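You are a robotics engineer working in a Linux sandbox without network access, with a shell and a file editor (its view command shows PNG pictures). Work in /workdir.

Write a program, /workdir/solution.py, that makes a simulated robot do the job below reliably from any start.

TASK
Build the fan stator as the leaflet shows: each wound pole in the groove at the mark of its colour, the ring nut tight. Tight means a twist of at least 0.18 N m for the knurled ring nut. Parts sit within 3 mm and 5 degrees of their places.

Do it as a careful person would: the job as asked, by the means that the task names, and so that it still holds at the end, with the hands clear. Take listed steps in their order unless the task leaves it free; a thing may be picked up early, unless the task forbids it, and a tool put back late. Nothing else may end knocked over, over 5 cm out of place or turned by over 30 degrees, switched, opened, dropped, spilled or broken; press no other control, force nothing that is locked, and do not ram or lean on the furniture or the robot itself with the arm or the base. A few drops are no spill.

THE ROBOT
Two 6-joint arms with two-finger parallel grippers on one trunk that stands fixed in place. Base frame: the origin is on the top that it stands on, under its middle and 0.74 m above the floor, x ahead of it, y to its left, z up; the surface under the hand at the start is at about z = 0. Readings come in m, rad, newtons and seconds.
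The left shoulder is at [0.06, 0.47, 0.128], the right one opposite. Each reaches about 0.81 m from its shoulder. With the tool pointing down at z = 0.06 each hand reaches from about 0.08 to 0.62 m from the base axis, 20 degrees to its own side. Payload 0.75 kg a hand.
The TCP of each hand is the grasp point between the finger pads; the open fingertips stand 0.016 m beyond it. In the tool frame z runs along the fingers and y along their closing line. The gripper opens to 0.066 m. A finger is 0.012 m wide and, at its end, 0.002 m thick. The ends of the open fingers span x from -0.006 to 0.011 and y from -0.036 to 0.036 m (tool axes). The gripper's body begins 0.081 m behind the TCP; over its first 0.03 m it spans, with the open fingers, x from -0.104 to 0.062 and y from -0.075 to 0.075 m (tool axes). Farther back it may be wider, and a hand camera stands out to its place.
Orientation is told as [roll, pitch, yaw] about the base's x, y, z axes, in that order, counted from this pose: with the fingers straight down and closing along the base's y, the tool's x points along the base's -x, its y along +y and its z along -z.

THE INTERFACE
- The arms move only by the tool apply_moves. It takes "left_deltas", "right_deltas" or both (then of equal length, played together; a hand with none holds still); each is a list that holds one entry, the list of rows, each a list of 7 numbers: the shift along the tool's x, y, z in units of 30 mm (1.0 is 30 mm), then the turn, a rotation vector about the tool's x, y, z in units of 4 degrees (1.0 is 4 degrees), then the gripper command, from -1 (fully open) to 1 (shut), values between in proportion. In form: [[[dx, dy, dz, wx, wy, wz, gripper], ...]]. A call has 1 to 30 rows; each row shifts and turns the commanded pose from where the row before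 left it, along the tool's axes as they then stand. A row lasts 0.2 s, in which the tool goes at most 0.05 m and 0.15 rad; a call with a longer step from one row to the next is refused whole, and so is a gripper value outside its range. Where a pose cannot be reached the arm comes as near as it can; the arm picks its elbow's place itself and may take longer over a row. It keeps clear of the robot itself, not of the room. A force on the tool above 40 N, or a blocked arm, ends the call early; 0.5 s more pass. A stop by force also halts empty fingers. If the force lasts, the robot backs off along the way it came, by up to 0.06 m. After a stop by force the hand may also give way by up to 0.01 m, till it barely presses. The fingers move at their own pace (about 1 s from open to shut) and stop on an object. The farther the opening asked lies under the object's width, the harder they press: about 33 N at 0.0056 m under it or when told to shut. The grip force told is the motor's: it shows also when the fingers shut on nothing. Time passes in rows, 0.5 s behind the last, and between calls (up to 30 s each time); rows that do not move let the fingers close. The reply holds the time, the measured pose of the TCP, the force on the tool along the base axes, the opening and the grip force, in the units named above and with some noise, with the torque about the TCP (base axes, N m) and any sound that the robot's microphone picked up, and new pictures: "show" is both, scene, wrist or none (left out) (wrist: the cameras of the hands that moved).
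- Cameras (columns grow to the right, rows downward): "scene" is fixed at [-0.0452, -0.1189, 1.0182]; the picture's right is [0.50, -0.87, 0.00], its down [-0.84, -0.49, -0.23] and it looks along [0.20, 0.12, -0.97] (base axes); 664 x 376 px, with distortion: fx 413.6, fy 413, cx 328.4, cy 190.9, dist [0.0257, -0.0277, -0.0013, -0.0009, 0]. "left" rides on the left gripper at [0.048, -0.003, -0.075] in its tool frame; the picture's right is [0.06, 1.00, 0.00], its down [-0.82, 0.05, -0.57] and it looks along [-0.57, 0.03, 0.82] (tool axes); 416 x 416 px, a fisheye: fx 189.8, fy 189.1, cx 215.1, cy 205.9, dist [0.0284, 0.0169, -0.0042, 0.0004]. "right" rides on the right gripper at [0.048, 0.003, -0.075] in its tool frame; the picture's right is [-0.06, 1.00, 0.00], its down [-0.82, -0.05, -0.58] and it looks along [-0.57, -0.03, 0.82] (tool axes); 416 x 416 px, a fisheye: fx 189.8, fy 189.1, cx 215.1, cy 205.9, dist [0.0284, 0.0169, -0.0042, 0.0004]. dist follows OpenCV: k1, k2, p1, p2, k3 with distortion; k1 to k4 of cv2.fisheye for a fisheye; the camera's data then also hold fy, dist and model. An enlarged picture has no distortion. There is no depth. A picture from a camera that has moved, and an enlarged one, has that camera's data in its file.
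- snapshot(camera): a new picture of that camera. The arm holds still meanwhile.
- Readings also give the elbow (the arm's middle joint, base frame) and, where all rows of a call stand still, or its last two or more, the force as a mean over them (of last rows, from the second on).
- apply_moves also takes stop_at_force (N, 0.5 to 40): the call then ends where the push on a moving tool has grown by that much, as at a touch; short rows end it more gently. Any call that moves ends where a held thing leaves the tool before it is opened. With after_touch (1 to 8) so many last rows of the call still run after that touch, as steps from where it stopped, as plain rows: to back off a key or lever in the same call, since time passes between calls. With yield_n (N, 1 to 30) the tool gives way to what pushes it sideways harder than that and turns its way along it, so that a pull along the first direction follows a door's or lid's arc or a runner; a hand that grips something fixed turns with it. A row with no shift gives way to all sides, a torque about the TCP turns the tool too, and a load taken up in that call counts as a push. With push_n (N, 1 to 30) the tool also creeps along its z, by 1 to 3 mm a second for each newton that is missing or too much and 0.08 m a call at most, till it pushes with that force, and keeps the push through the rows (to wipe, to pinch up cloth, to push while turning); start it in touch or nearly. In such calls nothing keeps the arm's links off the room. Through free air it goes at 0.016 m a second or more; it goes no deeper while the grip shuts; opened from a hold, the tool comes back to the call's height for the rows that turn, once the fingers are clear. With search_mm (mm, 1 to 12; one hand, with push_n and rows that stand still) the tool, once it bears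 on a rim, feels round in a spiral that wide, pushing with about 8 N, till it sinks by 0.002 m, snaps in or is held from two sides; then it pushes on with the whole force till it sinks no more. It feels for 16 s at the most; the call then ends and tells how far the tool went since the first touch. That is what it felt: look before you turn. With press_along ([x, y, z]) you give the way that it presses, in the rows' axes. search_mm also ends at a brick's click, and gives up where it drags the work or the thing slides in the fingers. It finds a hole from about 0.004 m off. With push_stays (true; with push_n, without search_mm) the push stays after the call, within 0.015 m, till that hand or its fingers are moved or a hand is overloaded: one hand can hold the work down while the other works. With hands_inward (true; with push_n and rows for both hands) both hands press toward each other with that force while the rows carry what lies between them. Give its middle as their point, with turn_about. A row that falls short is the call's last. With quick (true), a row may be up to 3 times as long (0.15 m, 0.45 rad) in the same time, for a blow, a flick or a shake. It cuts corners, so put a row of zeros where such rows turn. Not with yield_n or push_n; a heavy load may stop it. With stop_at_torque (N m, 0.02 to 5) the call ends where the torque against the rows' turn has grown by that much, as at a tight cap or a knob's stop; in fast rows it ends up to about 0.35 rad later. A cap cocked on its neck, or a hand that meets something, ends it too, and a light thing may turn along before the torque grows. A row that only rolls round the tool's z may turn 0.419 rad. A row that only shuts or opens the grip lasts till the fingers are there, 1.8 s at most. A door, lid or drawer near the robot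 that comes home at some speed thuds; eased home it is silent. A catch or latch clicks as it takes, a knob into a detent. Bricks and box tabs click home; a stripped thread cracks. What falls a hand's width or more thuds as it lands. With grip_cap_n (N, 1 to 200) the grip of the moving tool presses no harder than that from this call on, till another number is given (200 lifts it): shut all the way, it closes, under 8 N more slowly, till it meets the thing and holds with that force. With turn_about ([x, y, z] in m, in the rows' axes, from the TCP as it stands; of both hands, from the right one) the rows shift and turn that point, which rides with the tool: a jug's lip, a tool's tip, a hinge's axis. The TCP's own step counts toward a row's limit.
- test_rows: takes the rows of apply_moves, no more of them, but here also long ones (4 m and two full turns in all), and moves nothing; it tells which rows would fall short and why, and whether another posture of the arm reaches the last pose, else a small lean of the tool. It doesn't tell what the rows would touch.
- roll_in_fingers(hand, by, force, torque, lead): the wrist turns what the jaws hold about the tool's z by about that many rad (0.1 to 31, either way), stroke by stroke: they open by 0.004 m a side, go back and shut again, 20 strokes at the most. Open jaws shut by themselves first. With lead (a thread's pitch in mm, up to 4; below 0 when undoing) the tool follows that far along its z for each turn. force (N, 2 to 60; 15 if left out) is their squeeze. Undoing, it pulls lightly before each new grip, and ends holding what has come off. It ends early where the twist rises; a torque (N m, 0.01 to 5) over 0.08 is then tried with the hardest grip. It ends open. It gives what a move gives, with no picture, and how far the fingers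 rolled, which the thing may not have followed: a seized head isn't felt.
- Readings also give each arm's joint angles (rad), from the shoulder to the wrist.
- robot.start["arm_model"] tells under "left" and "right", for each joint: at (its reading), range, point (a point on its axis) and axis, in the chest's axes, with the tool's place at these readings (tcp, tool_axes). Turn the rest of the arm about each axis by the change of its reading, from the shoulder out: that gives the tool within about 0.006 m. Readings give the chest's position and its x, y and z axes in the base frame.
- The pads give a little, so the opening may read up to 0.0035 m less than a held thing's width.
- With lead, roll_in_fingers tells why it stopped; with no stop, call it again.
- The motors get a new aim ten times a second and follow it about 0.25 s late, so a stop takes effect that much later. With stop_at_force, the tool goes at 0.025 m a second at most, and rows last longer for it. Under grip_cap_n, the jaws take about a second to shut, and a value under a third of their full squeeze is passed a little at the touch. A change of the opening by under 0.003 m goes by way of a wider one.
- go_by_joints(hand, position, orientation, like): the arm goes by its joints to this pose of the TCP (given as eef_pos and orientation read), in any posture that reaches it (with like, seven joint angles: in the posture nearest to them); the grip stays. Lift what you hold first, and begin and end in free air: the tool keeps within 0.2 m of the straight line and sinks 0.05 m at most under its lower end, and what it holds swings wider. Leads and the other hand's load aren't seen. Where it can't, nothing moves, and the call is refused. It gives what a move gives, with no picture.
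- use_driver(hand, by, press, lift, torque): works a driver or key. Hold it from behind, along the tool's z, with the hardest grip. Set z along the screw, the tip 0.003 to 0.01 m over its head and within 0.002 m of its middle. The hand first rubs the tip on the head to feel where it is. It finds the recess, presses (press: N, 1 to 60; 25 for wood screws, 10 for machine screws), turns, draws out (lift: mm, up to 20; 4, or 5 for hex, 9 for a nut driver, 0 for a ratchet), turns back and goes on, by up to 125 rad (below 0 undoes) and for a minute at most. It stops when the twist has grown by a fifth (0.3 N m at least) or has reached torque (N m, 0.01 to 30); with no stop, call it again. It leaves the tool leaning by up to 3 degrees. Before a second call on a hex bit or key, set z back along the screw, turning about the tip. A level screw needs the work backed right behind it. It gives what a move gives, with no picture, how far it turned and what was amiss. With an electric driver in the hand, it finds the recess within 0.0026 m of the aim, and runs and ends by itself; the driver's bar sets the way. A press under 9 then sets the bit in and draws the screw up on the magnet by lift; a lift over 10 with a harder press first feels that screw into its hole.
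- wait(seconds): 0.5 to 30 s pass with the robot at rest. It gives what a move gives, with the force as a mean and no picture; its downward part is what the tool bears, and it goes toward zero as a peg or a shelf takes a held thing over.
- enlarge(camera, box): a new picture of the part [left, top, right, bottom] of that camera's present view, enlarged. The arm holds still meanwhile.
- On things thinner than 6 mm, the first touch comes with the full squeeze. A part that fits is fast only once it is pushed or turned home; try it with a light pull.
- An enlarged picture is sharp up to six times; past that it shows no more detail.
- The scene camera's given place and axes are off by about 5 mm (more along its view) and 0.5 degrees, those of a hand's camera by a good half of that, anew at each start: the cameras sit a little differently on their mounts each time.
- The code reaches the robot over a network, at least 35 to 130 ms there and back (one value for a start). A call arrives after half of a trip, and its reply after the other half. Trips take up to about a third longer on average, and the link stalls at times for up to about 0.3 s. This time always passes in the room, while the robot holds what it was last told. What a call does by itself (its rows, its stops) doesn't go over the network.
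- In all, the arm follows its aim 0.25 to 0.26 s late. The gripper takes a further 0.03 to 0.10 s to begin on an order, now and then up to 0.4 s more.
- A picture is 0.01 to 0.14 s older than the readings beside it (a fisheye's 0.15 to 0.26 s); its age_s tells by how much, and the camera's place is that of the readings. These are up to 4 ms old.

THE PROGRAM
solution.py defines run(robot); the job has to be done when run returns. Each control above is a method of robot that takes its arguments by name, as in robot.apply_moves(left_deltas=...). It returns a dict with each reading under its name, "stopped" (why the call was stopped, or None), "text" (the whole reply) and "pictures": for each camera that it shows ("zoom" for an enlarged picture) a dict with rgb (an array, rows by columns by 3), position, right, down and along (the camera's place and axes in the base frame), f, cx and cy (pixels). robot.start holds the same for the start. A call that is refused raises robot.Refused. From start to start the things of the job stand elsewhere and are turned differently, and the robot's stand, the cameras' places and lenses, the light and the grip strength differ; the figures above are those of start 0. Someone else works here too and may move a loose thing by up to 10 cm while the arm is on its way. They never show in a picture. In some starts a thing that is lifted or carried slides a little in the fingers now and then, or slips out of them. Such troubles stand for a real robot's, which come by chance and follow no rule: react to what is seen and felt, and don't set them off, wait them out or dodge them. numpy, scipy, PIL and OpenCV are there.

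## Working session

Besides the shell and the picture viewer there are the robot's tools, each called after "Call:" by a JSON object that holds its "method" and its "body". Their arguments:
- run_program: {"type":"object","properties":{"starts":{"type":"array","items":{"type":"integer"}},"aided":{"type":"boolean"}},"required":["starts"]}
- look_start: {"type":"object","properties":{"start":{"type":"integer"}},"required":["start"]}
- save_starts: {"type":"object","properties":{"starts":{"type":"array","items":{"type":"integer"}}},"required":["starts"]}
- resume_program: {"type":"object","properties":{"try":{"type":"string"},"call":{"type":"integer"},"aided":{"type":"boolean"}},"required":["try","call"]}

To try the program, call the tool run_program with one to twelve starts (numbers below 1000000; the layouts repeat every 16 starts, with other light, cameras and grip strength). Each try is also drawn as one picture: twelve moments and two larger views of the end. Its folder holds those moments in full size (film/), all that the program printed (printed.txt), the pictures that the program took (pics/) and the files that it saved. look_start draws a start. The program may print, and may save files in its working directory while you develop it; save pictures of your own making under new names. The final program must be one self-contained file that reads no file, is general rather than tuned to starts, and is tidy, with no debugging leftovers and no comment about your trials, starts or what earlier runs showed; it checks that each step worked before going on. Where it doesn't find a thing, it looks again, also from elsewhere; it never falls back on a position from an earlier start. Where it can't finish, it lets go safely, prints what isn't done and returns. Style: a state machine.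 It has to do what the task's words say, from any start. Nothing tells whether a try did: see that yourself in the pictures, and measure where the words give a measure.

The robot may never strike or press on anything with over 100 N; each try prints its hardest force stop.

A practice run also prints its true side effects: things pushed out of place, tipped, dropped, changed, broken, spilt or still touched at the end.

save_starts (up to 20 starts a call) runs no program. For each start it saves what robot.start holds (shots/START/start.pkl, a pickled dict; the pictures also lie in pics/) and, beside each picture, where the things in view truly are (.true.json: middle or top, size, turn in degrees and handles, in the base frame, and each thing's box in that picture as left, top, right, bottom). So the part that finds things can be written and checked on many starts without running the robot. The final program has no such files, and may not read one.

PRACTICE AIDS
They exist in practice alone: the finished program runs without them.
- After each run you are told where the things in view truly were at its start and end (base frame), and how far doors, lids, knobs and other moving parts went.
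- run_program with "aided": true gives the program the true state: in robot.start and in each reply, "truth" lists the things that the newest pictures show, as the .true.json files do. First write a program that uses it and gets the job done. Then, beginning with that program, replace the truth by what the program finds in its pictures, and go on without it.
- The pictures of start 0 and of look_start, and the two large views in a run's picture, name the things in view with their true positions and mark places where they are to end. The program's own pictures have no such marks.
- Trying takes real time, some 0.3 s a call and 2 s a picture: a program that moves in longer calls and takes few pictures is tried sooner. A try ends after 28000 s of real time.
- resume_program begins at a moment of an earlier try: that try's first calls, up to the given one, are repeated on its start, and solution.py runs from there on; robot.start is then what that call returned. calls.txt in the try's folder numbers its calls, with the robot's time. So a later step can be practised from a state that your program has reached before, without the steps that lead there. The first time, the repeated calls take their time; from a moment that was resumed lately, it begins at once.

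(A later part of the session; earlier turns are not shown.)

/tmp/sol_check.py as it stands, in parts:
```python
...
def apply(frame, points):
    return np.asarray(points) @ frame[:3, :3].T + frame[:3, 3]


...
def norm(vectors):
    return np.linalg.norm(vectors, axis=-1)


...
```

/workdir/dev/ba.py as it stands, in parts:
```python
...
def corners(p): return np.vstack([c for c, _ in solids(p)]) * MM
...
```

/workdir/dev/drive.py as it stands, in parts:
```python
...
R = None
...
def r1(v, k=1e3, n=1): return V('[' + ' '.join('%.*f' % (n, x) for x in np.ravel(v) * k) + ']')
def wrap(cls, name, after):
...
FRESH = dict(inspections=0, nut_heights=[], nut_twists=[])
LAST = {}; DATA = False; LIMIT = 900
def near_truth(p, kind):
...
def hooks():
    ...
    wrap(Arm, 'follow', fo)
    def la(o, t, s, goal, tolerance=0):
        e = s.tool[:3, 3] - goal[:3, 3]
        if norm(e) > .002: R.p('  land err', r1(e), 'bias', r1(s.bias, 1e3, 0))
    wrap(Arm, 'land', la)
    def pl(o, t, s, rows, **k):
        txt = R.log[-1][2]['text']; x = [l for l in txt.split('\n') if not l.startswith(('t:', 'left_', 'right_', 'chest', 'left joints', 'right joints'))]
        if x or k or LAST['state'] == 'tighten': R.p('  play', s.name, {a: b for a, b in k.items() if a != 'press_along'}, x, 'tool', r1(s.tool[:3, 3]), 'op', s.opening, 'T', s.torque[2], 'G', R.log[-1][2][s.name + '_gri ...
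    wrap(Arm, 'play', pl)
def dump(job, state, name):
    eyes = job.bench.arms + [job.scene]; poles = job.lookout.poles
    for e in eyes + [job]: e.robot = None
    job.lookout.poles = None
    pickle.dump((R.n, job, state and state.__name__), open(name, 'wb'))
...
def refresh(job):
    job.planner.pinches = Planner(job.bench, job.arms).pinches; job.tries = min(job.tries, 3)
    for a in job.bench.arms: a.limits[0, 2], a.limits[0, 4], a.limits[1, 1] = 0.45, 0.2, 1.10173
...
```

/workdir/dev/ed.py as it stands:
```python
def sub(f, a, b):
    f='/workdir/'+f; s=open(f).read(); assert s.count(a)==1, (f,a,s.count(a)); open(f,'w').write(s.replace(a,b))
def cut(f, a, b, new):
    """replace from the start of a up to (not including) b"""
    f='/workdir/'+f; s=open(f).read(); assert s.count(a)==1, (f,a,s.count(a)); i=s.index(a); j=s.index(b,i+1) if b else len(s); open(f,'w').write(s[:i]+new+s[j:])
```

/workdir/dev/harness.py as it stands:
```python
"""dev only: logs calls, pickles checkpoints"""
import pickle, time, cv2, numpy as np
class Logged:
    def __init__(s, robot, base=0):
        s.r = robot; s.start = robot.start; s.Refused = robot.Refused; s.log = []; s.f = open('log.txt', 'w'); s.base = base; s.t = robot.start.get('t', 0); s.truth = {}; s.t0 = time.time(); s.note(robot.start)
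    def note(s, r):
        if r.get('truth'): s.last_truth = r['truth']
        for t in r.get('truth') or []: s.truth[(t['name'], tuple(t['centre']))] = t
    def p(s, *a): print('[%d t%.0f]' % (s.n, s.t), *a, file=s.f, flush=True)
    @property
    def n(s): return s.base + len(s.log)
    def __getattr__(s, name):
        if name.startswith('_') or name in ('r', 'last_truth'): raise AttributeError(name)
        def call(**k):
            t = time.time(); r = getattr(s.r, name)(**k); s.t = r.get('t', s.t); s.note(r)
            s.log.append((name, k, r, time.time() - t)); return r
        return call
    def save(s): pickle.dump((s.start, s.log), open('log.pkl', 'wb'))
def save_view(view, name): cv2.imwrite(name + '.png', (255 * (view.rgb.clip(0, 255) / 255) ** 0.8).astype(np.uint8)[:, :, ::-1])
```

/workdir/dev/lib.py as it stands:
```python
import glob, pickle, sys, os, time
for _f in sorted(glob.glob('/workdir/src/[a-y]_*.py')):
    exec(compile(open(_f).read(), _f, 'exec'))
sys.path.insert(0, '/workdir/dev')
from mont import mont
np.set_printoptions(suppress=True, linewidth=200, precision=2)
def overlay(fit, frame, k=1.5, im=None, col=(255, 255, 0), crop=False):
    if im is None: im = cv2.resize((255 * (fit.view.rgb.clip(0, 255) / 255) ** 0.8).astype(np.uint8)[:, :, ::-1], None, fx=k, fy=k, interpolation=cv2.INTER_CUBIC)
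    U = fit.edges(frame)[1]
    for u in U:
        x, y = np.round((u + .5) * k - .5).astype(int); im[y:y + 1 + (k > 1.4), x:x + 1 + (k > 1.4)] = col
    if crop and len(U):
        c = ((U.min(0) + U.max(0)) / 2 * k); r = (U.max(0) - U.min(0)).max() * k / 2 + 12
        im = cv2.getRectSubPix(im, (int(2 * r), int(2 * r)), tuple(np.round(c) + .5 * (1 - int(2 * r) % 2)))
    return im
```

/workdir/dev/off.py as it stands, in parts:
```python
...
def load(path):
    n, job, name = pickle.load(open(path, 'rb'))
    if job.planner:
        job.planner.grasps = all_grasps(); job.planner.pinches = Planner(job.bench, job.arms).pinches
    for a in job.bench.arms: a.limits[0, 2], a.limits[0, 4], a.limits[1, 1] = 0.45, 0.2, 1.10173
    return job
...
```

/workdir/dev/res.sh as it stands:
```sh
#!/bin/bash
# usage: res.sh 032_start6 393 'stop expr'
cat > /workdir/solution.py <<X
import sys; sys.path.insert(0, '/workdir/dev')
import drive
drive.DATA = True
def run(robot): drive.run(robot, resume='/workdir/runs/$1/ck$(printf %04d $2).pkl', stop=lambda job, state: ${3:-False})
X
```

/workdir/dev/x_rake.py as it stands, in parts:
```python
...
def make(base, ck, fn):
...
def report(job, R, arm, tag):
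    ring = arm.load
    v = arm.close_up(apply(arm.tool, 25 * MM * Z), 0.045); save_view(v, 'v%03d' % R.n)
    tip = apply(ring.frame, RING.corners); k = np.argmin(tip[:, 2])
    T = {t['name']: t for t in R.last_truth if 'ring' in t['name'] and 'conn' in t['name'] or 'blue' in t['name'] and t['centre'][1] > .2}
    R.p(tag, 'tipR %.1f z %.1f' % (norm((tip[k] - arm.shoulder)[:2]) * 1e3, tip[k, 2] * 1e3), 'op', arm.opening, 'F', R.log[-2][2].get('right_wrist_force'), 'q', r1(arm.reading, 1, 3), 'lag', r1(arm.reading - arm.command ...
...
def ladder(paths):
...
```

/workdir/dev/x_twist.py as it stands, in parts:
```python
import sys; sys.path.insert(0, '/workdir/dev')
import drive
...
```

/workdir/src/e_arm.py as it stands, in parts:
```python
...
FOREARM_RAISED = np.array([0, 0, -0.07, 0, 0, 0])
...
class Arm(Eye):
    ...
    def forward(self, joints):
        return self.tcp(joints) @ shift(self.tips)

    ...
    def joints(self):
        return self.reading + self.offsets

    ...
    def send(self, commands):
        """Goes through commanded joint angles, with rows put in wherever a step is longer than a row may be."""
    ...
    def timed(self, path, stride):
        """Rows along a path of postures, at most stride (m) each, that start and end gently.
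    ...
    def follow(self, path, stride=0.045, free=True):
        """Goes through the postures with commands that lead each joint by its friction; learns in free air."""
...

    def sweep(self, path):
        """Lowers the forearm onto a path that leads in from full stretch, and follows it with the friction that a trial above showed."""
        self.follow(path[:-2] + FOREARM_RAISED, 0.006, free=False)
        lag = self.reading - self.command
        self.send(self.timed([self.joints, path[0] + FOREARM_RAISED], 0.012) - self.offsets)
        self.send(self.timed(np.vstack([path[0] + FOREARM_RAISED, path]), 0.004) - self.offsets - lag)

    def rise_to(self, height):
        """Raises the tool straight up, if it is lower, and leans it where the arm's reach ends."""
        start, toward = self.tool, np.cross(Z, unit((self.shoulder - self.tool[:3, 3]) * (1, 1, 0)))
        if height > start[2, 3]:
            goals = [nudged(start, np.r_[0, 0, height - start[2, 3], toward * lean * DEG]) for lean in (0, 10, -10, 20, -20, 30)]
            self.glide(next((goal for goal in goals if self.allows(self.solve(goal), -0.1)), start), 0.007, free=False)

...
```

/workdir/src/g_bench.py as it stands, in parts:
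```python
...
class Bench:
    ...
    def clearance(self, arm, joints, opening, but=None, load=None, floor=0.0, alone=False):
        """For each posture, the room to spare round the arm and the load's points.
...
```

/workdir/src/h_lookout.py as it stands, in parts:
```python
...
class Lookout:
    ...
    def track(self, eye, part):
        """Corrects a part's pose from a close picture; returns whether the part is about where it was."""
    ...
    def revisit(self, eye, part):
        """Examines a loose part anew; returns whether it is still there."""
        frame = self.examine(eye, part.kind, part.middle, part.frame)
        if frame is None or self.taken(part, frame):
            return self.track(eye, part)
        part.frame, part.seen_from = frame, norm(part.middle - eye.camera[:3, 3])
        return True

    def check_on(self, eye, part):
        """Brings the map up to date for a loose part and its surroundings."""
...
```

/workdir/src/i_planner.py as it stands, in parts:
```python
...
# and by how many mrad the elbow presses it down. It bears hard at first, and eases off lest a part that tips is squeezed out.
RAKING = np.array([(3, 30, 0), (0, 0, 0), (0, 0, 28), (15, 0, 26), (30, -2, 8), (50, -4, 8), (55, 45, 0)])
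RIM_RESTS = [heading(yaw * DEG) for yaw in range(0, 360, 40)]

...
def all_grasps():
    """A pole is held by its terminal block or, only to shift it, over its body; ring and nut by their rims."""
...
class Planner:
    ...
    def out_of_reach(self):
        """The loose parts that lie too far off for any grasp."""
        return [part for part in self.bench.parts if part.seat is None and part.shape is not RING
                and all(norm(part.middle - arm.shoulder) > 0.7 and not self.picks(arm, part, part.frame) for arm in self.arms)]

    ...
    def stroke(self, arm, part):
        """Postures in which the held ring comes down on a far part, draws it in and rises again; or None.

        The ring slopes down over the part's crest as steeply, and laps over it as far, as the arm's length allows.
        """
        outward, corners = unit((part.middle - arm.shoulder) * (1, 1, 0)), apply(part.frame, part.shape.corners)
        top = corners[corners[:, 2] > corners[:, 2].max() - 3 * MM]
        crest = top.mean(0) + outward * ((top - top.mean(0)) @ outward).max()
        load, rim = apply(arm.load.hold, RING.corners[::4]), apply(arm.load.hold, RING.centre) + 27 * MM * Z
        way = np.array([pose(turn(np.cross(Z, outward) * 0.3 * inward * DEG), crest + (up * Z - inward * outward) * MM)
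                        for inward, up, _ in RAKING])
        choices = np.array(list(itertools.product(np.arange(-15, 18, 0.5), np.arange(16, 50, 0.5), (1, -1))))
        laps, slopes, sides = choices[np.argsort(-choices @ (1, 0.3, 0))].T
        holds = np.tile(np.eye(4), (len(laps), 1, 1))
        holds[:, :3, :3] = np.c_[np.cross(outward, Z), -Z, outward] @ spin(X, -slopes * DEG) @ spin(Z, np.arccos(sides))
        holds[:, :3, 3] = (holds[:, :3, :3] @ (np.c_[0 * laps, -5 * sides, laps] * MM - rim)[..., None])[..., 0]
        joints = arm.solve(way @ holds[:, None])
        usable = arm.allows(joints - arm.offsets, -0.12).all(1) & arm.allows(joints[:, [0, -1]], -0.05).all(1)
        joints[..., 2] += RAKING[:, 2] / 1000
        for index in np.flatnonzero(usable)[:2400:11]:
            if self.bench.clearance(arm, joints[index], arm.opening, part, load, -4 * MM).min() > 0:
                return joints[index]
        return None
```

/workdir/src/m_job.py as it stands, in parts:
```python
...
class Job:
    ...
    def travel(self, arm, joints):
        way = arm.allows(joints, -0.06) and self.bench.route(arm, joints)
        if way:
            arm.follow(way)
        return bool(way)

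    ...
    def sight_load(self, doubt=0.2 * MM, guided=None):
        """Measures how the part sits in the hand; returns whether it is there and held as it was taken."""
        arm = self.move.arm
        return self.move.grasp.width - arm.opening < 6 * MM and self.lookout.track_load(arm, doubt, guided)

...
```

Call:
{"method": "resume_program", "body": {"try": "051_start30", "call": 313, "aided": true}}

```text
start 30: the program ran to its end; ended at 504 s after 49 calls; force stops 0; side effects: poles ring is still touched; picture: runs/057_start30/film.png
truly, at the start (base frame, m): red wound pole middle [0.242, 0.151, 0.031], turned -75.0 degrees; yellow wound pole middle [0.081, 0.319, 0.023], turned -37.0 degrees; blue wound pole middle [0.086, -0.277, 0.019], turned 87.0 degrees; red wound pole middle [0.158, 0.107, 0.031], turned -140.0 degrees; yellow wound pole middle [0.196, -0.3, 0.031], turned 98.0 degrees; blue wound pole middle [0.373, 0.318, 0.023], turned -12.0 degrees; red wound pole middle [0.064, -0.167, 0.023], turned 31.0 degrees; yellow wound pole middle [0.262, 0.067, 0.031], turned 75.0 degrees; blue wound pole middle [0.03, 0.182, 0.023], turned -118.0 degrees; connection ring middle [0.245, -0.229, 0.013], turned -74.0 degrees; knurled ring nut middle [0.257, -0.303, 0.015], turned 82.0 degrees; varnish tin middle [0.59, 0.47, 0.06], turned -78.0 degrees; flux tin middle [0.54, -0.64, 0.018], turned -78.0 degrees; grease tin middle [0.61, -0.56, 0.03], turned -78.0 degrees; ring board middle [0.22, -0.275, 0.004], turned -90.0 degrees; pole board middle [0.239, 0.155, 0.004], turned -99.0 degrees
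truly, at the end (base frame, m): red wound pole middle [0.24, -0.094, 0.041], turned -60.0 degrees; yellow wound pole middle [0.08, 0.265, 0.023], turned -35.0 degrees; blue wound pole middle [0.086, -0.277, 0.019], turned 87.0 degrees; red wound pole middle [0.181, -0.06, 0.041], turned -180.0 degrees; yellow wound pole middle [0.257, -0.073, 0.041], turned -19.0 degrees; blue wound pole middle [0.374, 0.319, 0.023], turned -12.0 degrees; red wound pole middle [0.24, -0.026, 0.041], turned 60.0 degrees; yellow wound pole middle [0.19, -0.085, 0.041], turned -140.0 degrees; blue wound pole middle [0.03, 0.182, 0.023], turned -118.0 degrees; connection ring middle [0.353, 0.244, 0.115], turned -109.0 degrees; pole board middle [0.239, 0.155, 0.004], turned -99.0 degrees; stator leaflet middle [0.485, -0.041, 0.133], turned -87.0 degrees; stator hub stand middle [0.22, -0.06, 0.034], turned -90.0 degrees; varnish tin middle [0.59, 0.47, 0.06], turned -78.0 degrees
```

```bash
cd /workdir; cat runs/057_start30/log.txt | cut -c1-360 | sed 's/, (.conn.*//; s/op 0.0088//'
```

```text
[313 t447] [[ 3 30  0]
 [ 0  0  0]
 [ 0  0 28]
 [15  0 26]
 [30 -2  8]
 [50 -4  8]
 [55 45  0]]
[313 t447]   STROKE blue pole slope 19 tip R 0.845 z 0.047 top R 0.840..0.854 z 0.045 [1.178 1.203 0.511 0.042 0.188 -1.615]
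[315 t454]   examine right blue pole OK 1.00 [377 315 23] ('up', [0.01 0.00 1.00], 'low', [0.1]) true-err [4 -3 -0] tilt 0 cpu 0.9
[316 t454]   track blue pole True 0.36 [376.9 314.8 24.0] up [0.00 0.01 1.00] true-err [4 -3 1] tilt 0
[316 t454]   STROKE blue pole slope 18 tip R 0.846 z 0.049 top R 0.841..0.854 z 0.047 [1.179 1.207 0.515 0.050 0.164 -1.622]
[316 t454] 
[[1.179, 1.207, 0.515, 0.05, 0.164, -1.622], [1.179, 1.207, 0.543, 0.05, 0.164, -1.622], [1.178, 1.114, 0.659, 0.037, 0.216, -1.61], [1.178, 1.051, 0.708, 0.027, 0.29, -1.601], [1.178, 0.992, 0.75, 0.018, 0.412, -1.592], [1.178, 0.951, 0.638, 0.013, 0.584, -1.587]]
[320 t470] out tipR 851.1 z 68.5  F [-4.0, -5.7, 1.1] q [1.177 1.217 0.458 0.090 0.167 -1.649] lag [-2 10 12 20 14 -25] [('blue', [0.373, 0.318, 0.023], 0)
[323 t473] want 847.3 54.2 tipR 848.2 z 64.9  F [-0.4, -1.4, -0.5] q [1.178 1.200 0.487 0.054 0.176 -1.611] lag [-3 59 -19 -12 18 6] [('blue', [0.373, 0.318, 0.023], 0)
[325 t474] want 843.0 36.9 tipR 844.6 z 47.9  F [2.4, 6.4, -1.9] q [1.177 1.202 0.516 0.055 0.173 -1.609] lag [-4 61 -21 -11 14 8] [('blue', [0.373, 0.318, 0.023], 0)
[327 t476] want 840.4 33.7 tipR 842.7 z 45.6  F [5.1, 9.0, -0.4] q [1.177 1.193 0.533 0.099 0.178 -1.657] lag [-4 63 -25 35 13 -41] [('blue', [0.373, 0.317, 0.023], 1)
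[329 t477] want 838.3 34.0 tipR 840.5 z 45.6  F [4.8, 8.8, 0.1] q [1.178 1.177 0.557 0.087 0.180 -1.643] lag [-3 61 -19 25 7 -30] [('blue', [0.373, 0.317, 0.023], 4)
[331 t479] want 836.0 34.3 tipR 837.9 z 45.6  F [1.9, 3.4, 0.2] q [1.178 1.160 0.578 0.085 0.188 -1.641] lag [-3 59 -16 25 6 -30] [('blue', [0.372, 0.315, 0.023], 6)
[333 t480] want 833.6 34.6 tipR 835.2 z 45.5  F [1.5, 3.2, -0.3] q [1.177 1.145 0.598 0.092 0.197 -1.650] lag [-4 58 -14 34 8 -40] [('blue', [0.372, 0.314, 0.024], 10)
[335 t482] want 831.2 34.9 tipR 832.2 z 42.3  F [3.7, 7.1, -0.8] q [1.177 1.132 0.626 0.049 0.195 -1.606] lag [-4 59 -5 -7 -2 2] [('blue', [0.374, 0.319, 0.023], 0)
[337 t484] want 828.5 35.2 tipR 828.3 z 35.5  F [3.4, 7.9, -3.4] q [1.177 1.122 0.651 0.056 0.201 -1.612] lag [-4 64 2 2 -5 -6] [('blue', [0.374, 0.319, 0.023], 0)
[339 t485] want 825.9 36.1 tipR 826.2 z 33.9  F [3.2, 6.0, -2.5] q [1.177 1.117 0.652 0.063 0.223 -1.615] lag [-4 74 -13 11 6 -11] [('blue', [0.374, 0.319, 0.023], 0)
[341 t486] want 823.3 38.1 tipR 822.6 z 37.9  F [3.1, 8.2, -1.0] q [1.177 1.091 0.683 0.062 0.228 -1.614] lag [-3 62 7 12 -7 -13] [('blue', [0.374, 0.319, 0.023], 0)
[343 t488] want 820.5 40.0 tipR 819.9 z 37.7  F [2.0, 4.0, -2.8] q [1.177 1.080 0.692 0.046 0.246 -1.606] lag [-3 67 4 -1 -7 -6] [('blue', [0.374, 0.319, 0.023], 0)
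[345 t489] want 817.6 42.0 tipR 816.3 z 39.3  F [0.9, 2.1, -2.4] q [1.177 1.064 0.701 0.048 0.273 -1.604] lag [-3 66 2 3 3 -7] [('blue', [0.374, 0.319, 0.023], 0)
[347 t491] want 814.3 43.6 tipR 814.8 z 46.0  F [3.9, 7.6, -2.0] q [1.177 1.048 0.708 0.044 0.287 -1.602] lag [-4 64 -3 2 -3 -7] [('blue', [0.374, 0.319, 0.023], 0)
[349 t492] want 809.6 43.2 tipR 809.6 z 43.3  F [2.2, 5.3, -2.2] q [1.177 1.035 0.719 0.043 0.320 -1.603] lag [-4 66 -3 3 -1 -11] [('blue', [0.374, 0.319, 0.023], 0)
[351 t494] want 804.5 42.9 tipR 804.6 z 42.1  F [3.6, 5.0, -1.5] q [1.178 1.023 0.723 0.039 0.357 -1.598] lag [-3 70 -9 1 4 -8] [('blue', [0.374, 0.319, 0.023], 0)
[353 t495] want 799.3 42.6 tipR 800.0 z 44.9  F [3.0, 7.2, -1.9] q [1.178 1.004 0.737 0.049 0.383 -1.611] lag [-3 66 -6 13 -1 -22] [('blue', [0.374, 0.319, 0.023], 0)
[355 t497] want 795.4 47.1 tipR 792.9 z 43.8  F [0.6, 0.0, -1.9] q [1.177 0.984 0.754 0.049 0.420 -1.609] lag [-3 61 13 15 -2 -22] [('blue', [0.374, 0.319, 0.023], 0)
[360 t502] want 792.0 95.8 tipR 789.3 z 94.4  F [-0.3, -1.2, -3.5] q [1.176 0.940 0.660 0.039 0.572 -1.598] lag [-5 54 21 10 -7 -16] [('blue', [0.374, 0.319, 0.023], 0)
[361 t502]   examine right blue pole OK 1.01 [378 316 23] ('up', [0.01 -0.00 1.00], 'low', [0.0]) true-err [4 -3 -0] tilt 0 cpu 0.7
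```

```bash
cd /workdir; cat > /tmp/e1.py <<'X'
import sys; sys.path.insert(0,'/workdir/dev')
from ed import *
sub('src/i_planner.py', "(0, 0, 28), (15, 0, 26), (30, -2, 8),", "(0, 0, 50), (15, 0, 32), (30, -2, 8),")
cut('src/e_arm.py', "        self.send(self.timed(np.vstack([path[0] + FOREARM_RAISED, path])", "    def rise_to", '''        self.send(self.timed([path[0] + FOREARM_RAISED, path[1]], 0.005) - self.offsets - lag * (1, 0.5, 1, 1, 1, 1))
        self.send(self.timed(path[1:], 0.008) - self.offsets - lag)

''')
sub('dev/drive.py', "    wrap(Arm, 'play', pl)", '''    wrap(Arm, 'play', pl)
    def se(o, t, s, commands):
        if s.load and s.load.shape is RING and s.joints[1] > 0.9:
            tip = apply(s.load.frame, RING.corners); k = np.argmin(tip[:, 2]); R.p('    tipR %.1f z %.1f' % (norm((tip[k] - s.shoulder)[:2]) * 1e3, tip[k, 2] * 1e3), r1(s.reading, 1, 3), r1(s.reading - s.command, 1e3, 0), [(t['centre'], t['tilt']) for t in getattr(R, 'last_truth', []) if 'wound' in t['name'] and t['centre'][1] > .25 and t['centre'][0] > .2])
    wrap(Arm, 'send', se)''')
X
python /tmp/e1.py
cat > solution.py <<'X'
import sys; sys.path.insert(0, '/workdir/dev')
import x_rake
run = x_rake.make('051_start30', 313, x_rake.ladder([x_rake.RAKING] * 2))
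X
```

```text
(no output)
```

Call:
{"method": "resume_program", "body": {"try": "051_start30", "call": 313, "aided": true}}

```text
start 30: the program ran to its end; ended at 510 s after 26 calls; force stops 0; side effects: poles ring is still touched; picture: runs/058_start30/film.png
truly, at the start (base frame, m): red wound pole middle [0.242, 0.151, 0.031], turned -75.0 degrees; yellow wound pole middle [0.081, 0.319, 0.023], turned -37.0 degrees; blue wound pole middle [0.086, -0.277, 0.019], turned 87.0 degrees; red wound pole middle [0.158, 0.107, 0.031], turned -140.0 degrees; yellow wound pole middle [0.196, -0.3, 0.031], turned 98.0 degrees; blue wound pole middle [0.373, 0.318, 0.023], turned -12.0 degrees; red wound pole middle [0.064, -0.167, 0.023], turned 31.0 degrees; yellow wound pole middle [0.262, 0.067, 0.031], turned 75.0 degrees; blue wound pole middle [0.03, 0.182, 0.023], turned -118.0 degrees; connection ring middle [0.245, -0.229, 0.013], turned -74.0 degrees; knurled ring nut middle [0.257, -0.303, 0.015], turned 82.0 degrees; varnish tin middle [0.59, 0.47, 0.06], turned -78.0 degrees; flux tin middle [0.54, -0.64, 0.018], turned -78.0 degrees; grease tin middle [0.61, -0.56, 0.03], turned -78.0 degrees; ring board middle [0.22, -0.275, 0.004], turned -90.0 degrees; pole board middle [0.239, 0.155, 0.004], turned -99.0 degrees
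truly, at the end (base frame, m): red wound pole middle [0.24, -0.094, 0.041], turned -60.0 degrees; yellow wound pole middle [0.08, 0.265, 0.023], turned -35.0 degrees; blue wound pole middle [0.086, -0.277, 0.019], turned 87.0 degrees; red wound pole middle [0.181, -0.06, 0.041], turned -180.0 degrees; yellow wound pole middle [0.257, -0.073, 0.041], turned -19.0 degrees; blue wound pole middle [0.373, 0.318, 0.023], turned -12.0 degrees; red wound pole middle [0.24, -0.026, 0.041], turned 60.0 degrees; yellow wound pole middle [0.19, -0.085, 0.041], turned -140.0 degrees; blue wound pole middle [0.03, 0.182, 0.023], turned -118.0 degrees; connection ring middle [0.354, 0.242, 0.135], turned -110.0 degrees; pole board middle [0.239, 0.155, 0.004], turned -99.0 degrees; stator leaflet middle [0.485, -0.041, 0.133], turned -87.0 degrees; stator hub stand middle [0.22, -0.06, 0.034], turned -90.0 degrees; varnish tin middle [0.59, 0.47, 0.06], turned -78.0 degrees
```

```bash
cd /workdir; cat runs/058_start30/log.txt | cut -c1-360 | sed 's/, (.conn.*//; s/op 0.0088//' | grep -v "^ \["
```

```text
[313 t447]   STROKE blue pole slope 21 tip R 0.843 z 0.048 top R 0.840..0.854 z 0.045 [1.178 1.200 0.494 0.034 0.235 -1.606]
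[314 t454]     tipR 839.3 z 85.2 [1.176 1.137 0.487 0.055 0.311 -1.605] [1 4 16 5 6 -7] [([0.373, 0.318, 0.023], 0)]
[315 t454]   examine right blue pole OK 1.00 [377 315 23] ('up', [0.01 0.00 1.00], 'low', [0.2]) true-err [4 -3 0] tilt 0 cpu 0.9
[316 t454]   track blue pole True 0.37 [376.9 315.0 23.5] up [0.01 0.00 1.00] true-err [4 -3 1] tilt 0
[316 t454]   STROKE blue pole slope 20 tip R 0.843 z 0.050 top R 0.841..0.854 z 0.046 [1.179 1.201 0.487 0.033 0.241 -1.606]
[316 t454] [[ 3 30  0]
[318 t466]     tipR 823.0 z 68.1 [1.179 1.081 0.574 0.041 0.378 -1.596] [-3 67 3 5 -2 -11] [([0.373, 0.318, 0.023], 0)]
[319 t469]     tipR 848.1 z 69.4 [1.177 1.207 0.443 0.059 0.230 -1.613] [-2 5 26 4 -2 -6] [([0.373, 0.318, 0.023], 0)]
[320 t472]     tipR 839.0 z 40.4 [1.178 1.184 0.539 0.045 0.215 -1.596] [-4 16 4 -4 -18 -0] [([0.373, 0.318, 0.023], 1)]
[322 t480]     tipR 789.6 z 108.8 [1.179 0.991 0.493 0.031 0.720 -1.580] [-3 64 -26 4 24 -6] [([0.373, 0.318, 0.023], 0)]
[323 t480]   examine right blue pole OK 0.96 [377 315 24] ('up', [0.01 -0.01 1.00], 'low', [1.2]) true-err [4 -3 1] tilt 0 cpu 0.9
[325 t480]   load connection ring True [0.53 0.74 0.70] [355.7 243.0 129.3] up [-0.38 0.42 0.82] true-err [4 -3 -2] tilt 34 hold [-13.8 14.2 4.9] [0.67 -0.74 -0.04] 
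[326 t480] after tipR 791.1 z 109.8  F None q [1.179 0.991 0.493 0.031 0.720 -1.580] lag [-3 64 -26 4 24 -6] [('blue', [0.373, 0.318, 0.023], 0)
[326 t480]   STROKE blue pole slope 20 tip R 0.842 z 0.052 top R 0.841..0.855 z 0.047 [1.179 1.168 0.558 0.042 0.195 -1.614]
[327 t484]     tipR 840.9 z 89.8 [1.178 1.129 0.501 0.065 0.292 -1.614] [-3 27 -35 13 31 -13] [([0.373, 0.318, 0.023], 0)]
[328 t484]   examine right blue pole OK 1.03 [377 315 23] ('up', [0.01 -0.00 1.00], 'low', [0.4]) true-err [4 -3 0] tilt 0 cpu 0.8
[329 t484]   track blue pole True 0.41 [377.1 314.8 23.6] up [0.01 0.00 1.00] true-err [4 -3 1] tilt 0
[329 t484]   STROKE blue pole slope 22 tip R 0.842 z 0.052 top R 0.841..0.854 z 0.046 [1.178 1.193 0.480 0.029 0.282 -1.602]
[329 t484] [[ 3 30  0]
[331 t495]     tipR 822.1 z 73.6 [1.178 1.077 0.555 0.048 0.422 -1.597] [-3 63 7 17 -6 -16] [([0.373, 0.318, 0.023], 0)]
[332 t498]     tipR 846.0 z 69.6 [1.173 1.196 0.442 0.064 0.275 -1.619] [-5 3 32 15 2 -16] [([0.373, 0.318, 0.023], 0)]
[333 t501]     tipR 835.8 z 30.1 [1.175 1.188 0.535 0.061 0.258 -1.619] [-7 26 12 29 -21 -33] [([0.373, 0.317, 0.023], 3)]
[335 t509]     tipR 788.5 z 113.7 [1.176 1.002 0.446 0.029 0.772 -1.583] [-6 42 11 16 -4 -15] [([0.373, 0.318, 0.023], 0)]
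[336 t509]   examine right blue pole OK 0.95 [377 315 23] ('up', [0.01 -0.01 1.00], 'low', [-0.2]) true-err [4 -3 -0] tilt 0 cpu 0.8
[338 t509]   load connection ring True [0.87 0.79 0.00] [357.1 239.9 133.5] up [-0.40 0.43 0.81] true-err [3 -2 -0] tilt 36 hold [-13.8 14.2 4.9] [0.67 -0.74 -0.04] 
[339 t509] after tipR 788.4 z 113.7  F None q [1.176 1.002 0.446 0.029 0.772 -1.583] lag [-6 42 11 16 -4 -15] [('blue', [0.373, 0.318, 0.023], 0)
```

```bash
cd /workdir; cat > /tmp/e1.py <<'X'
import sys; sys.path.insert(0,'/workdir/dev')
from ed import *
sub('src/i_planner.py', "        joints[..., 2] += RAKING[:, 2] / 1000\n", "")
sub('src/i_planner.py', "part, load, -4 * MM).min() > 0:\n                return joints[index]", "part, load).min() > 0:\n                return joints[index] + np.outer(RAKING[:, 2] / 1000, np.eye(6)[2])")
X
python /tmp/e1.py
cat > /tmp/t.py <<'X'
import sys; sys.path.insert(0,'/workdir/dev')
import lib; from lib import *
n, job, name = pickle.load(open('/workdir/runs/051_start30/ck0313.pkl','rb')); job.planner.grasps = all_grasps()
import drive; drive.refresh(job)
arm = job.move.arm; part = next(p for p in job.planner.out_of_reach() if p.kind == BLUE)
print(arm.offsets*1e3, arm.limits, arm.tips)
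s = job.planner.stroke(arm, part); print(s.round(3).tolist())
load = apply(arm.load.hold, RING.corners[::4])
print(job.bench.clearance(arm, s, arm.opening, part, load)*1e3)
def tip(q):
    t = apply(arm.forward(q) @ arm.load.hold, RING.corners); k = t[:,2].argmin(); return norm((t[k]-arm.shoulder)[:2]), t[k,2]
print(tip(s[1]))
from scipy.optimize import brentq
for j2 in (1.19, 1.205, 1.2217):
  for j5 in (0.0, 0.08, 0.14, 0.2):
    q = s[1].copy(); q[1] = j2 + arm.offsets[1]; q[4] = j5; q[3] = 0; q[5] = s[1][5]+s[1][3]
    def f(x): q[2] = x; return tip(q)[1] - 0.0455
    brentq(f, 0.3, 0.8); print(j2, j5, round(q[2],3), '%.1f' % (tip(q)[0]*1e3), job.bench.clearance(arm, q[None], arm.opening, part, load)*1e3)
X
python /tmp/t.py
```

```text
[  0.    -0.49  -0.6  -21.2    9.81   1.21] [[-2.93 -1.7   0.45 -2.93  0.2  -2.93]
 [ 2.93  1.1   2.99  2.93  2.08  2.93]] [ 0.   -0.    0.02]
[[1.178, 1.148, 0.556, 0.05, 0.162, -1.623], [1.178, 1.215, 0.536, 0.082, 0.099, -1.654], [1.178, 1.215, 0.586, 0.082, 0.099, -1.654], [1.178, 1.118, 0.697, 0.055, 0.146, -1.628], [1.178, 1.05, 0.749, 0.036, 0.216, -1.61], [1.178, 0.983, 0.804, 0.023, 0.333, -1.597], [1.178, 0.929, 0.717, 0.016, 0.492, -1.589]]
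[ 18.25   0.44 -18.86   1.18  20.71  24.33  37.14]
(np.float64(0.8477794070359187), np.float64(0.045922590296478924))
1.19 0.0 0.622 845.4 [-5.95]
1.19 0.08 0.585 844.7 [0.72]
1.19 0.14 0.558 843.6 [5.8]
1.19 0.2 0.531 841.9 [9.13]
1.205 0.0 0.599 847.3 [-7.23]
1.205 0.08 0.562 846.6 [-0.57]
1.205 0.14 0.535 845.5 [4.5]
1.205 0.2 0.507 843.9 [8.07]
1.2217 0.0 0.573 849.4 [-8.65]
1.2217 0.08 0.536 848.7 [-2.01]
1.2217 0.14 0.509 847.6 [3.05]
1.2217 0.2 0.481 845.9 [6.94]
```

Call:
{"method": "resume_program", "body": {"try": "051_start30", "call": 313, "aided": true}}

```text
start 30: the program ran to its end; ended at 518 s after 26 calls; force stops 0; side effects: poles ring is still touched; picture: runs/059_start30/film.png
truly, at the start (base frame, m): red wound pole middle [0.242, 0.151, 0.031], turned -75.0 degrees; yellow wound pole middle [0.081, 0.319, 0.023], turned -37.0 degrees; blue wound pole middle [0.086, -0.277, 0.019], turned 87.0 degrees; red wound pole middle [0.158, 0.107, 0.031], turned -140.0 degrees; yellow wound pole middle [0.196, -0.3, 0.031], turned 98.0 degrees; blue wound pole middle [0.373, 0.318, 0.023], turned -12.0 degrees; red wound pole middle [0.064, -0.167, 0.023], turned 31.0 degrees; yellow wound pole middle [0.262, 0.067, 0.031], turned 75.0 degrees; blue wound pole middle [0.03, 0.182, 0.023], turned -118.0 degrees; connection ring middle [0.245, -0.229, 0.013], turned -74.0 degrees; knurled ring nut middle [0.257, -0.303, 0.015], turned 82.0 degrees; varnish tin middle [0.59, 0.47, 0.06], turned -78.0 degrees; flux tin middle [0.54, -0.64, 0.018], turned -78.0 degrees; grease tin middle [0.61, -0.56, 0.03], turned -78.0 degrees; ring board middle [0.22, -0.275, 0.004], turned -90.0 degrees; pole board middle [0.239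, 0.155, 0.004], turned -99.0 degrees
truly, at the end (base frame, m): red wound pole middle [0.24, -0.094, 0.041], turned -60.0 degrees; yellow wound pole middle [0.08, 0.265, 0.023], turned -35.0 degrees; blue wound pole middle [0.086, -0.277, 0.019], turned 87.0 degrees; red wound pole middle [0.181, -0.06, 0.041], turned -180.0 degrees; yellow wound pole middle [0.257, -0.073, 0.041], turned -19.0 degrees; blue wound pole middle [0.374, 0.32, 0.023], turned -11.0 degrees; red wound pole middle [0.24, -0.026, 0.041], turned 60.0 degrees; yellow wound pole middle [0.19, -0.085, 0.041], turned -140.0 degrees; blue wound pole middle [0.03, 0.182, 0.023], turned -118.0 degrees; connection ring middle [0.359, 0.248, 0.109], turned -111.0 degrees; pole board middle [0.239, 0.155, 0.004], turned -99.0 degrees; stator leaflet middle [0.485, -0.041, 0.133], turned -87.0 degrees; stator hub stand middle [0.22, -0.06, 0.034], turned -90.0 degrees; varnish tin middle [0.59, 0.47, 0.06], turned -78.0 degrees
```

```bash
cd /workdir; cat runs/059_start30/log.txt | cut -c1-360 | sed 's/, (.conn.*//; s/op 0.0088//' | grep -v "^ \["
```

```text
[313 t447]   STROKE blue pole slope 16 tip R 0.848 z 0.046 top R 0.840..0.854 z 0.045 [1.178 1.215 0.536 0.082 0.099 -1.654]
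[314 t454]     tipR 844.4 z 81.9 [1.177 1.137 0.561 0.061 0.157 -1.612] [2 5 16 -13 4 11] [([0.373, 0.318, 0.023], 0)]
[315 t454]   examine right blue pole OK 1.03 [377 315 23] ('up', [0.01 0.01 1.00], 'low', [0.5]) true-err [4 -3 0] tilt 0 cpu 1.2
[316 t454]   track blue pole True 0.37 [377.1 314.7 23.6] up [0.01 0.00 1.00] true-err [4 -3 1] tilt 0
[316 t454]   STROKE blue pole slope 16 tip R 0.848 z 0.047 top R 0.841..0.854 z 0.046 [1.178 1.218 0.526 0.076 0.107 -1.649]
[316 t454] [[ 3 30  0]
[318 t468]     tipR 829.1 z 69.7 [1.174 1.070 0.659 0.049 0.218 -1.602] [-1 64 -1 -8 -3 4] [([0.373, 0.318, 0.023], 0)]
[319 t471]     tipR 854.1 z 71.2 [1.174 1.226 0.472 0.108 0.097 -1.664] [-4 7 16 10 -0 -13] [([0.373, 0.318, 0.023], 0)]
[320 t475]     tipR 843.4 z 34.2 [1.176 1.204 0.580 0.169 0.083 -1.719] [-4 17 2 63 -16 -65] [([0.373, 0.318, 0.023], 1)]
[322 t484]     tipR 791.4 z 86.3 [1.177 0.933 0.718 0.056 0.496 -1.610] [-2 65 8 11 4 -16] [([0.374, 0.32, 0.023], 0)]
[323 t484]   examine right blue pole OK 0.99 [378 316 23] ('up', [0.01 -0.00 1.00], 'low', [0.4]) true-err [4 -4 0] tilt 0 cpu 0.8
[325 t484]   load connection ring True [0.26 0.60 0.73] [355.1 246.3 104.7] up [-0.33 0.40 0.86] true-err [3 -3 -1] tilt 30 hold [-15.0 16.4 4.9] [0.63 -0.77 -0.05] 
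[326 t484] after tipR 795.2 z 86.6  F None q [1.177 0.933 0.718 0.056 0.496 -1.610] lag [-2 65 8 11 4 -16] [('blue', [0.374, 0.32, 0.023], 0)
[326 t484]   STROKE blue pole slope 16 tip R 0.851 z 0.048 top R 0.843..0.856 z 0.046 [1.178 1.216 0.532 0.088 0.102 -1.661]
[327 t488]     tipR 850.4 z 88.1 [1.178 1.151 0.526 0.090 0.168 -1.642] [-2 16 4 8 13 -12] [([0.374, 0.32, 0.023], 0)]
[328 t488]   examine right blue pole OK 1.02 [378 316 23] ('up', [0.01 0.01 1.00], 'low', [0.6]) true-err [4 -4 0] tilt 0 cpu 0.8
[329 t488]   track blue pole True 0.42 [377.7 315.8 23.4] up [0.01 0.00 1.00] true-err [4 -4 0] tilt 0
[329 t488]   STROKE blue pole slope 16 tip R 0.851 z 0.048 top R 0.842..0.856 z 0.046 [1.177 1.214 0.536 0.091 0.100 -1.664]
[329 t488] [[ 3 30  0]
[331 t500]     tipR 832.0 z 68.9 [1.178 1.068 0.668 0.092 0.215 -1.640] [-2 65 -3 33 1 -32] [([0.374, 0.32, 0.023], 0)]
[332 t504]     tipR 856.3 z 67.5 [1.176 1.224 0.481 0.150 0.102 -1.702] [-2 9 15 37 12 -36] [([0.374, 0.32, 0.023], 0)]
[333 t507]     tipR 846.8 z 36.0 [1.174 1.202 0.584 0.161 0.078 -1.715] [-5 19 -5 81 -11 -82] [([0.373, 0.319, 0.023], 1)]
[335 t516]     tipR 794.4 z 88.0 [1.175 0.923 0.737 0.013 0.482 -1.570] [-4 61 17 7 -2 -9] [([0.374, 0.32, 0.023], 0)]
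[336 t516]   examine right blue pole OK 1.02 [377 316 23] ('up', [0.01 -0.00 1.00], 'low', [0.3]) true-err [3 -4 0] tilt 0 cpu 1.3
[338 t516]   load connection ring True [0.31 0.86 0.72] [362.2 243.9 106.7] up [-0.32 0.34 0.89] true-err [3 -4 -2] tilt 27 hold [-15.9 16.7 4.8] [0.67 -0.74 -0.10] 
[339 t516] after tipR 796.7 z 89.7  F None q [1.175 0.923 0.737 0.013 0.482 -1.570] lag [-4 61 17 7 -2 -9] [('blue', [0.374, 0.32, 0.023], 0)
```

```bash
cd /workdir; cat >> dev/x_rake.py <<'X'
def partial(variants):
    def f(job, R):
        arm = job.move.arm; part = next(p for p in job.planner.out_of_reach() if p.kind == BLUE); lag = None
        for way, stride, stops in variants:
            lib.RAKING = np.array(way); R.p('VARIANT', way, stride); before = part.middle
            stroke = job.planner.stroke(arm, part); job.travel(arm, stroke[0]); job.sight_load(); job.lookout.revisit(arm, part); job.lookout.track(arm, part)
            path = job.planner.stroke(arm, part)[1:]
            if lag is None: arm.follow(path[:-2] + FOREARM_RAISED, 0.006, free=False); lag = arm.reading - arm.command; R.p('lag', r1(lag, 1e3, 0))
            arm.send(arm.timed([arm.joints, path[0] + FOREARM_RAISED], 0.012) - arm.offsets)
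            path = np.vstack([path[0] + FOREARM_RAISED, path]); k0 = 0
            for k in stops:
                arm.send(arm.timed(path[k0:k + 1], stride) - arm.offsets - lag); k0 = k; report(job, R, arm, 'at %s' % (way[k],))
            job.lookout.check_on(arm, part); job.sight_load()
            if norm(part.middle - before) > 8 * MM: break
    return f
X
cat > solution.py <<'X'
import sys; sys.path.insert(0, '/workdir/dev')
import x_rake
W = lambda a, b, c: [(3, 30, 0), (0, 0, 0), (0, 0, a), (17, 0, b), (26, -1, c), (36, -3, 8), (50, -4, 8), (55, 45, 0)]
run = x_rake.make('051_start30', 313, x_rake.partial([(W(30, 28, 22), 0.008, (3, 4, 5, 7)), (W(36, 34, 26), 0.012, (3, 4, 5, 7))]))
X
```

```text
(no output)
```

Call:
{"method": "resume_program", "body": {"try": "051_start30", "call": 313, "aided": true}}

```text
start 30: the program ran to its end; ended at 487 s after 18 calls; force stops 0; side effects: poles ring is still touched; picture: runs/060_start30/film.png
truly, at the start (base frame, m): red wound pole middle [0.242, 0.151, 0.031], turned -75.0 degrees; yellow wound pole middle [0.081, 0.319, 0.023], turned -37.0 degrees; blue wound pole middle [0.086, -0.277, 0.019], turned 87.0 degrees; red wound pole middle [0.158, 0.107, 0.031], turned -140.0 degrees; yellow wound pole middle [0.196, -0.3, 0.031], turned 98.0 degrees; blue wound pole middle [0.373, 0.318, 0.023], turned -12.0 degrees; red wound pole middle [0.064, -0.167, 0.023], turned 31.0 degrees; yellow wound pole middle [0.262, 0.067, 0.031], turned 75.0 degrees; blue wound pole middle [0.03, 0.182, 0.023], turned -118.0 degrees; connection ring middle [0.245, -0.229, 0.013], turned -74.0 degrees; knurled ring nut middle [0.257, -0.303, 0.015], turned 82.0 degrees; varnish tin middle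 [0.59, 0.47, 0.06], turned -78.0 degrees; flux tin middle [0.54, -0.64, 0.018], turned -78.0 degrees; grease tin middle [0.61, -0.56, 0.03], turned -78.0 degrees; ring board middle [0.22, -0.275, 0.004], turned -90.0 degrees; pole board middle [0.239, 0.155, 0.004], turned -99.0 degrees
truly, at the end (base frame, m): red wound pole middle [0.24, -0.094, 0.041], turned -60.0 degrees; yellow wound pole middle [0.08, 0.265, 0.023], turned -35.0 degrees; blue wound pole middle [0.086, -0.277, 0.019], turned 87.0 degrees; red wound pole middle [0.181, -0.06, 0.041], turned -180.0 degrees; yellow wound pole middle [0.257, -0.073, 0.041], turned -19.0 degrees; blue wound pole middle [0.359, 0.288, 0.012], turned -25.0 degrees; red wound pole middle [0.24, -0.026, 0.041], turned 60.0 degrees; yellow wound pole middle [0.19, -0.085, 0.041], turned -140.0 degrees; blue wound pole middle [0.03, 0.182, 0.023], turned -118.0 degrees; connection ring middle [0.355, 0.244, 0.109], turned -110.0 degrees; pole board middle [0.239, 0.155, 0.004], turned -99.0 degrees; stator leaflet middle [0.485, -0.041, 0.133], turned -87.0 degrees; stator hub stand middle [0.22, -0.06, 0.034], turned -90.0 degrees; varnish tin middle [0.59, 0.47, 0.06], turned -78.0 degrees
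```

```bash
cd /workdir; cat runs/060_start30/log.txt | cut -c1-360 | sed 's/, (.conn.*//; s/op 0.0088//' | grep -v "^ \[\|    tipR"
```

```text
[313 t447] VARIANT [(3, 30, 0), (0, 0, 0), (0, 0, 30), (17, 0, 28), (26, -1, 22), (36, -3, 8), (50, -4, 8), (55, 45, 0)] 0.008
[313 t447]   STROKE blue pole slope 16 tip R 0.848 z 0.046 top R 0.840..0.854 z 0.045 [1.178 1.215 0.536 0.082 0.099 -1.654]
[315 t454]   load connection ring True [0.81 0.24 0.67] [375.9 286.8 95.7] up [-0.19 0.21 0.96] true-err [4 -3 1] tilt 17 hold [-13.3 14.0 5.0] [0.67 -0.75 -0.00] 
[316 t454]   examine right blue pole OK 1.01 [377 315 23] ('up', [0.01 0.00 1.00], 'low', [0.4]) true-err [4 -3 0] tilt 0 cpu 0.9
[317 t454]   track blue pole True 0.36 [377.1 314.6 23.9] up [0.00 0.00 1.00] true-err [4 -3 1] tilt 0
[317 t454]   STROKE blue pole slope 16 tip R 0.848 z 0.048 top R 0.841..0.854 z 0.047 [1.178 1.217 0.527 0.077 0.107 -1.650]
[319 t468] lag [-2 66 -1 23 -6 -27]
[322 t478] at (17, 0, 28) tipR 828.1 z 45.1  F [3.4, 7.6, -1.4] q [1.177 1.095 0.696 0.080 0.154 -1.630] lag [-3 53 -3 31 -4 -32] [('blue', [0.37, 0.31, 0.024], 22)
[324 t480] at (26, -1, 22) tipR 819.8 z 42.1  F [3.1, 7.4, -0.5] q [1.178 1.062 0.734 0.031 0.196 -1.579] lag [-3 61 -7 -6 -3 8] [('blue', [0.368, 0.306, 0.024], 31)
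[326 t482] at (36, -3, 8) tipR 810.5 z 41.2  F [2.1, 3.3, -2.6] q [1.178 1.029 0.760 0.054 0.257 -1.604] lag [-3 66 -6 25 7 -25] [('blue', [0.359, 0.288, 0.012], 90)
[328 t485] at (55, 45, 0) tipR 790.9 z 89.2  F [0.6, 0.6, -2.8] q [1.178 0.928 0.719 0.015 0.500 -1.569] lag [-2 63 9 2 4 -5] [('blue', [0.359, 0.288, 0.012], 90)
[329 t485]   examine right blue pole OK 1.14 [362 284 12] ('up', [0.30 0.95 -0.00], 'low', [0.5]) true-err [3 -4 0] tilt 90 cpu 0.9
[331 t485]   load connection ring True [0.54 0.83 0.76] [357.6 241.9 108.1] up [-0.37 0.41 0.84] true-err [3 -2 -1] tilt 33 hold [-14.0 14.0 5.0] [0.67 -0.75 -0.00] 
```

```bash
cd /workdir; cat > /tmp/e1.py <<'X'
import sys; sys.path.insert(0,'/workdir/dev')
from ed import *
cut('src/i_planner.py', "RAKING = np.array(", "RIM_RESTS =", "RAKING = np.array([(3, 30, 0), (0, 0, 0), (0, 0, 30), (17, 0, 28), (26, -1, 22), (36, -3, 10), (50, -4, 10), (55, 45, 0)])\n")
cut('src/e_arm.py', "    def sweep(", "    def rise_to", '''    def sweep(self, path):
        """Lowers the forearm onto a path that leads in from full stretch, and follows it; a trial above shows the friction."""
        raised = path + FOREARM_RAISED
        self.follow(raised[:-2], 0.008, free=False)
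        lag = self.reading - self.command
        self.send(self.timed([self.joints, raised[0]], 0.012) - self.offsets)
        self.send(self.timed([raised[0], *path], 0.008) - self.offsets - lag)

''')
sub('dev/drive.py', "LIMIT = 900", "LIMIT = 1300")
X
python /tmp/e1.py; dev/res.sh 051_start30 313 "state.__name__ == 'start_nut'"
```

```text
(no output)
```

Call:
{"method": "resume_program", "body": {"try": "051_start30", "call": 313, "aided": true}}

```text
start 30: the program ran to its end; ended at 1147 s after 445 calls; force stops 0; side effects: poles nut is still touched; picture: runs/061_start30/film.png
truly, at the start (base frame, m): red wound pole middle [0.242, 0.151, 0.031], turned -75.0 degrees; yellow wound pole middle [0.081, 0.319, 0.023], turned -37.0 degrees; blue wound pole middle [0.086, -0.277, 0.019], turned 87.0 degrees; red wound pole middle [0.158, 0.107, 0.031], turned -140.0 degrees; yellow wound pole middle [0.196, -0.3, 0.031], turned 98.0 degrees; blue wound pole middle [0.373, 0.318, 0.023], turned -12.0 degrees; red wound pole middle [0.064, -0.167, 0.023], turned 31.0 degrees; yellow wound pole middle [0.262, 0.067, 0.031], turned 75.0 degrees; blue wound pole middle [0.03, 0.182, 0.023], turned -118.0 degrees; connection ring middle [0.245, -0.229, 0.013], turned -74.0 degrees; knurled ring nut middle [0.257, -0.303, 0.015], turned 82.0 degrees; varnish tin middle [0.59, 0.47, 0.06], turned -78.0 degrees; flux tin middle [0.54, -0.64, 0.018], turned -78.0 degrees; grease tin middle [0.61, -0.56, 0.03], turned -78.0 degrees; ring board middle [0.22, -0.275, 0.004], turned -90.0 degrees; pole board middle [0.239, 0.155, 0.004], turned -99.0 degrees
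truly, at the end (base frame, m): red wound pole middle [0.24, -0.094, 0.041], turned -60.0 degrees; yellow wound pole middle [0.213, -0.021, 0.041], turned 100.0 degrees; blue wound pole middle [0.257, -0.046, 0.041], turned 21.0 degrees; red wound pole middle [0.181, -0.06, 0.041], turned -180.0 degrees; yellow wound pole middle [0.257, -0.073, 0.041], turned -20.0 degrees; blue wound pole middle [0.214, -0.099, 0.041], turned -99.0 degrees; red wound pole middle [0.24, -0.026, 0.041], turned 60.0 degrees; yellow wound pole middle [0.19, -0.085, 0.041], turned -140.0 degrees; blue wound pole middle [0.19, -0.034, 0.041], turned 139.0 degrees; connection ring middle [0.221, -0.06, 0.048], turned -54.0 degrees; knurled ring nut middle [0.22, -0.06, 0.07], turned -139.0 degrees; stator hub stand middle [0.22, -0.06, 0.034], turned -90.0 degrees; pole board middle [0.239, 0.155, 0.004], turned -99.0 degrees; ring board middle [0.22, -0.275, 0.004], turned -90.0 degrees; stator leaflet middle [0.485, -0.041, 0.133], turned -87.0 degrees; varnish tin middle [0.59, 0.47, 0.06], turned -78.0 degrees
```

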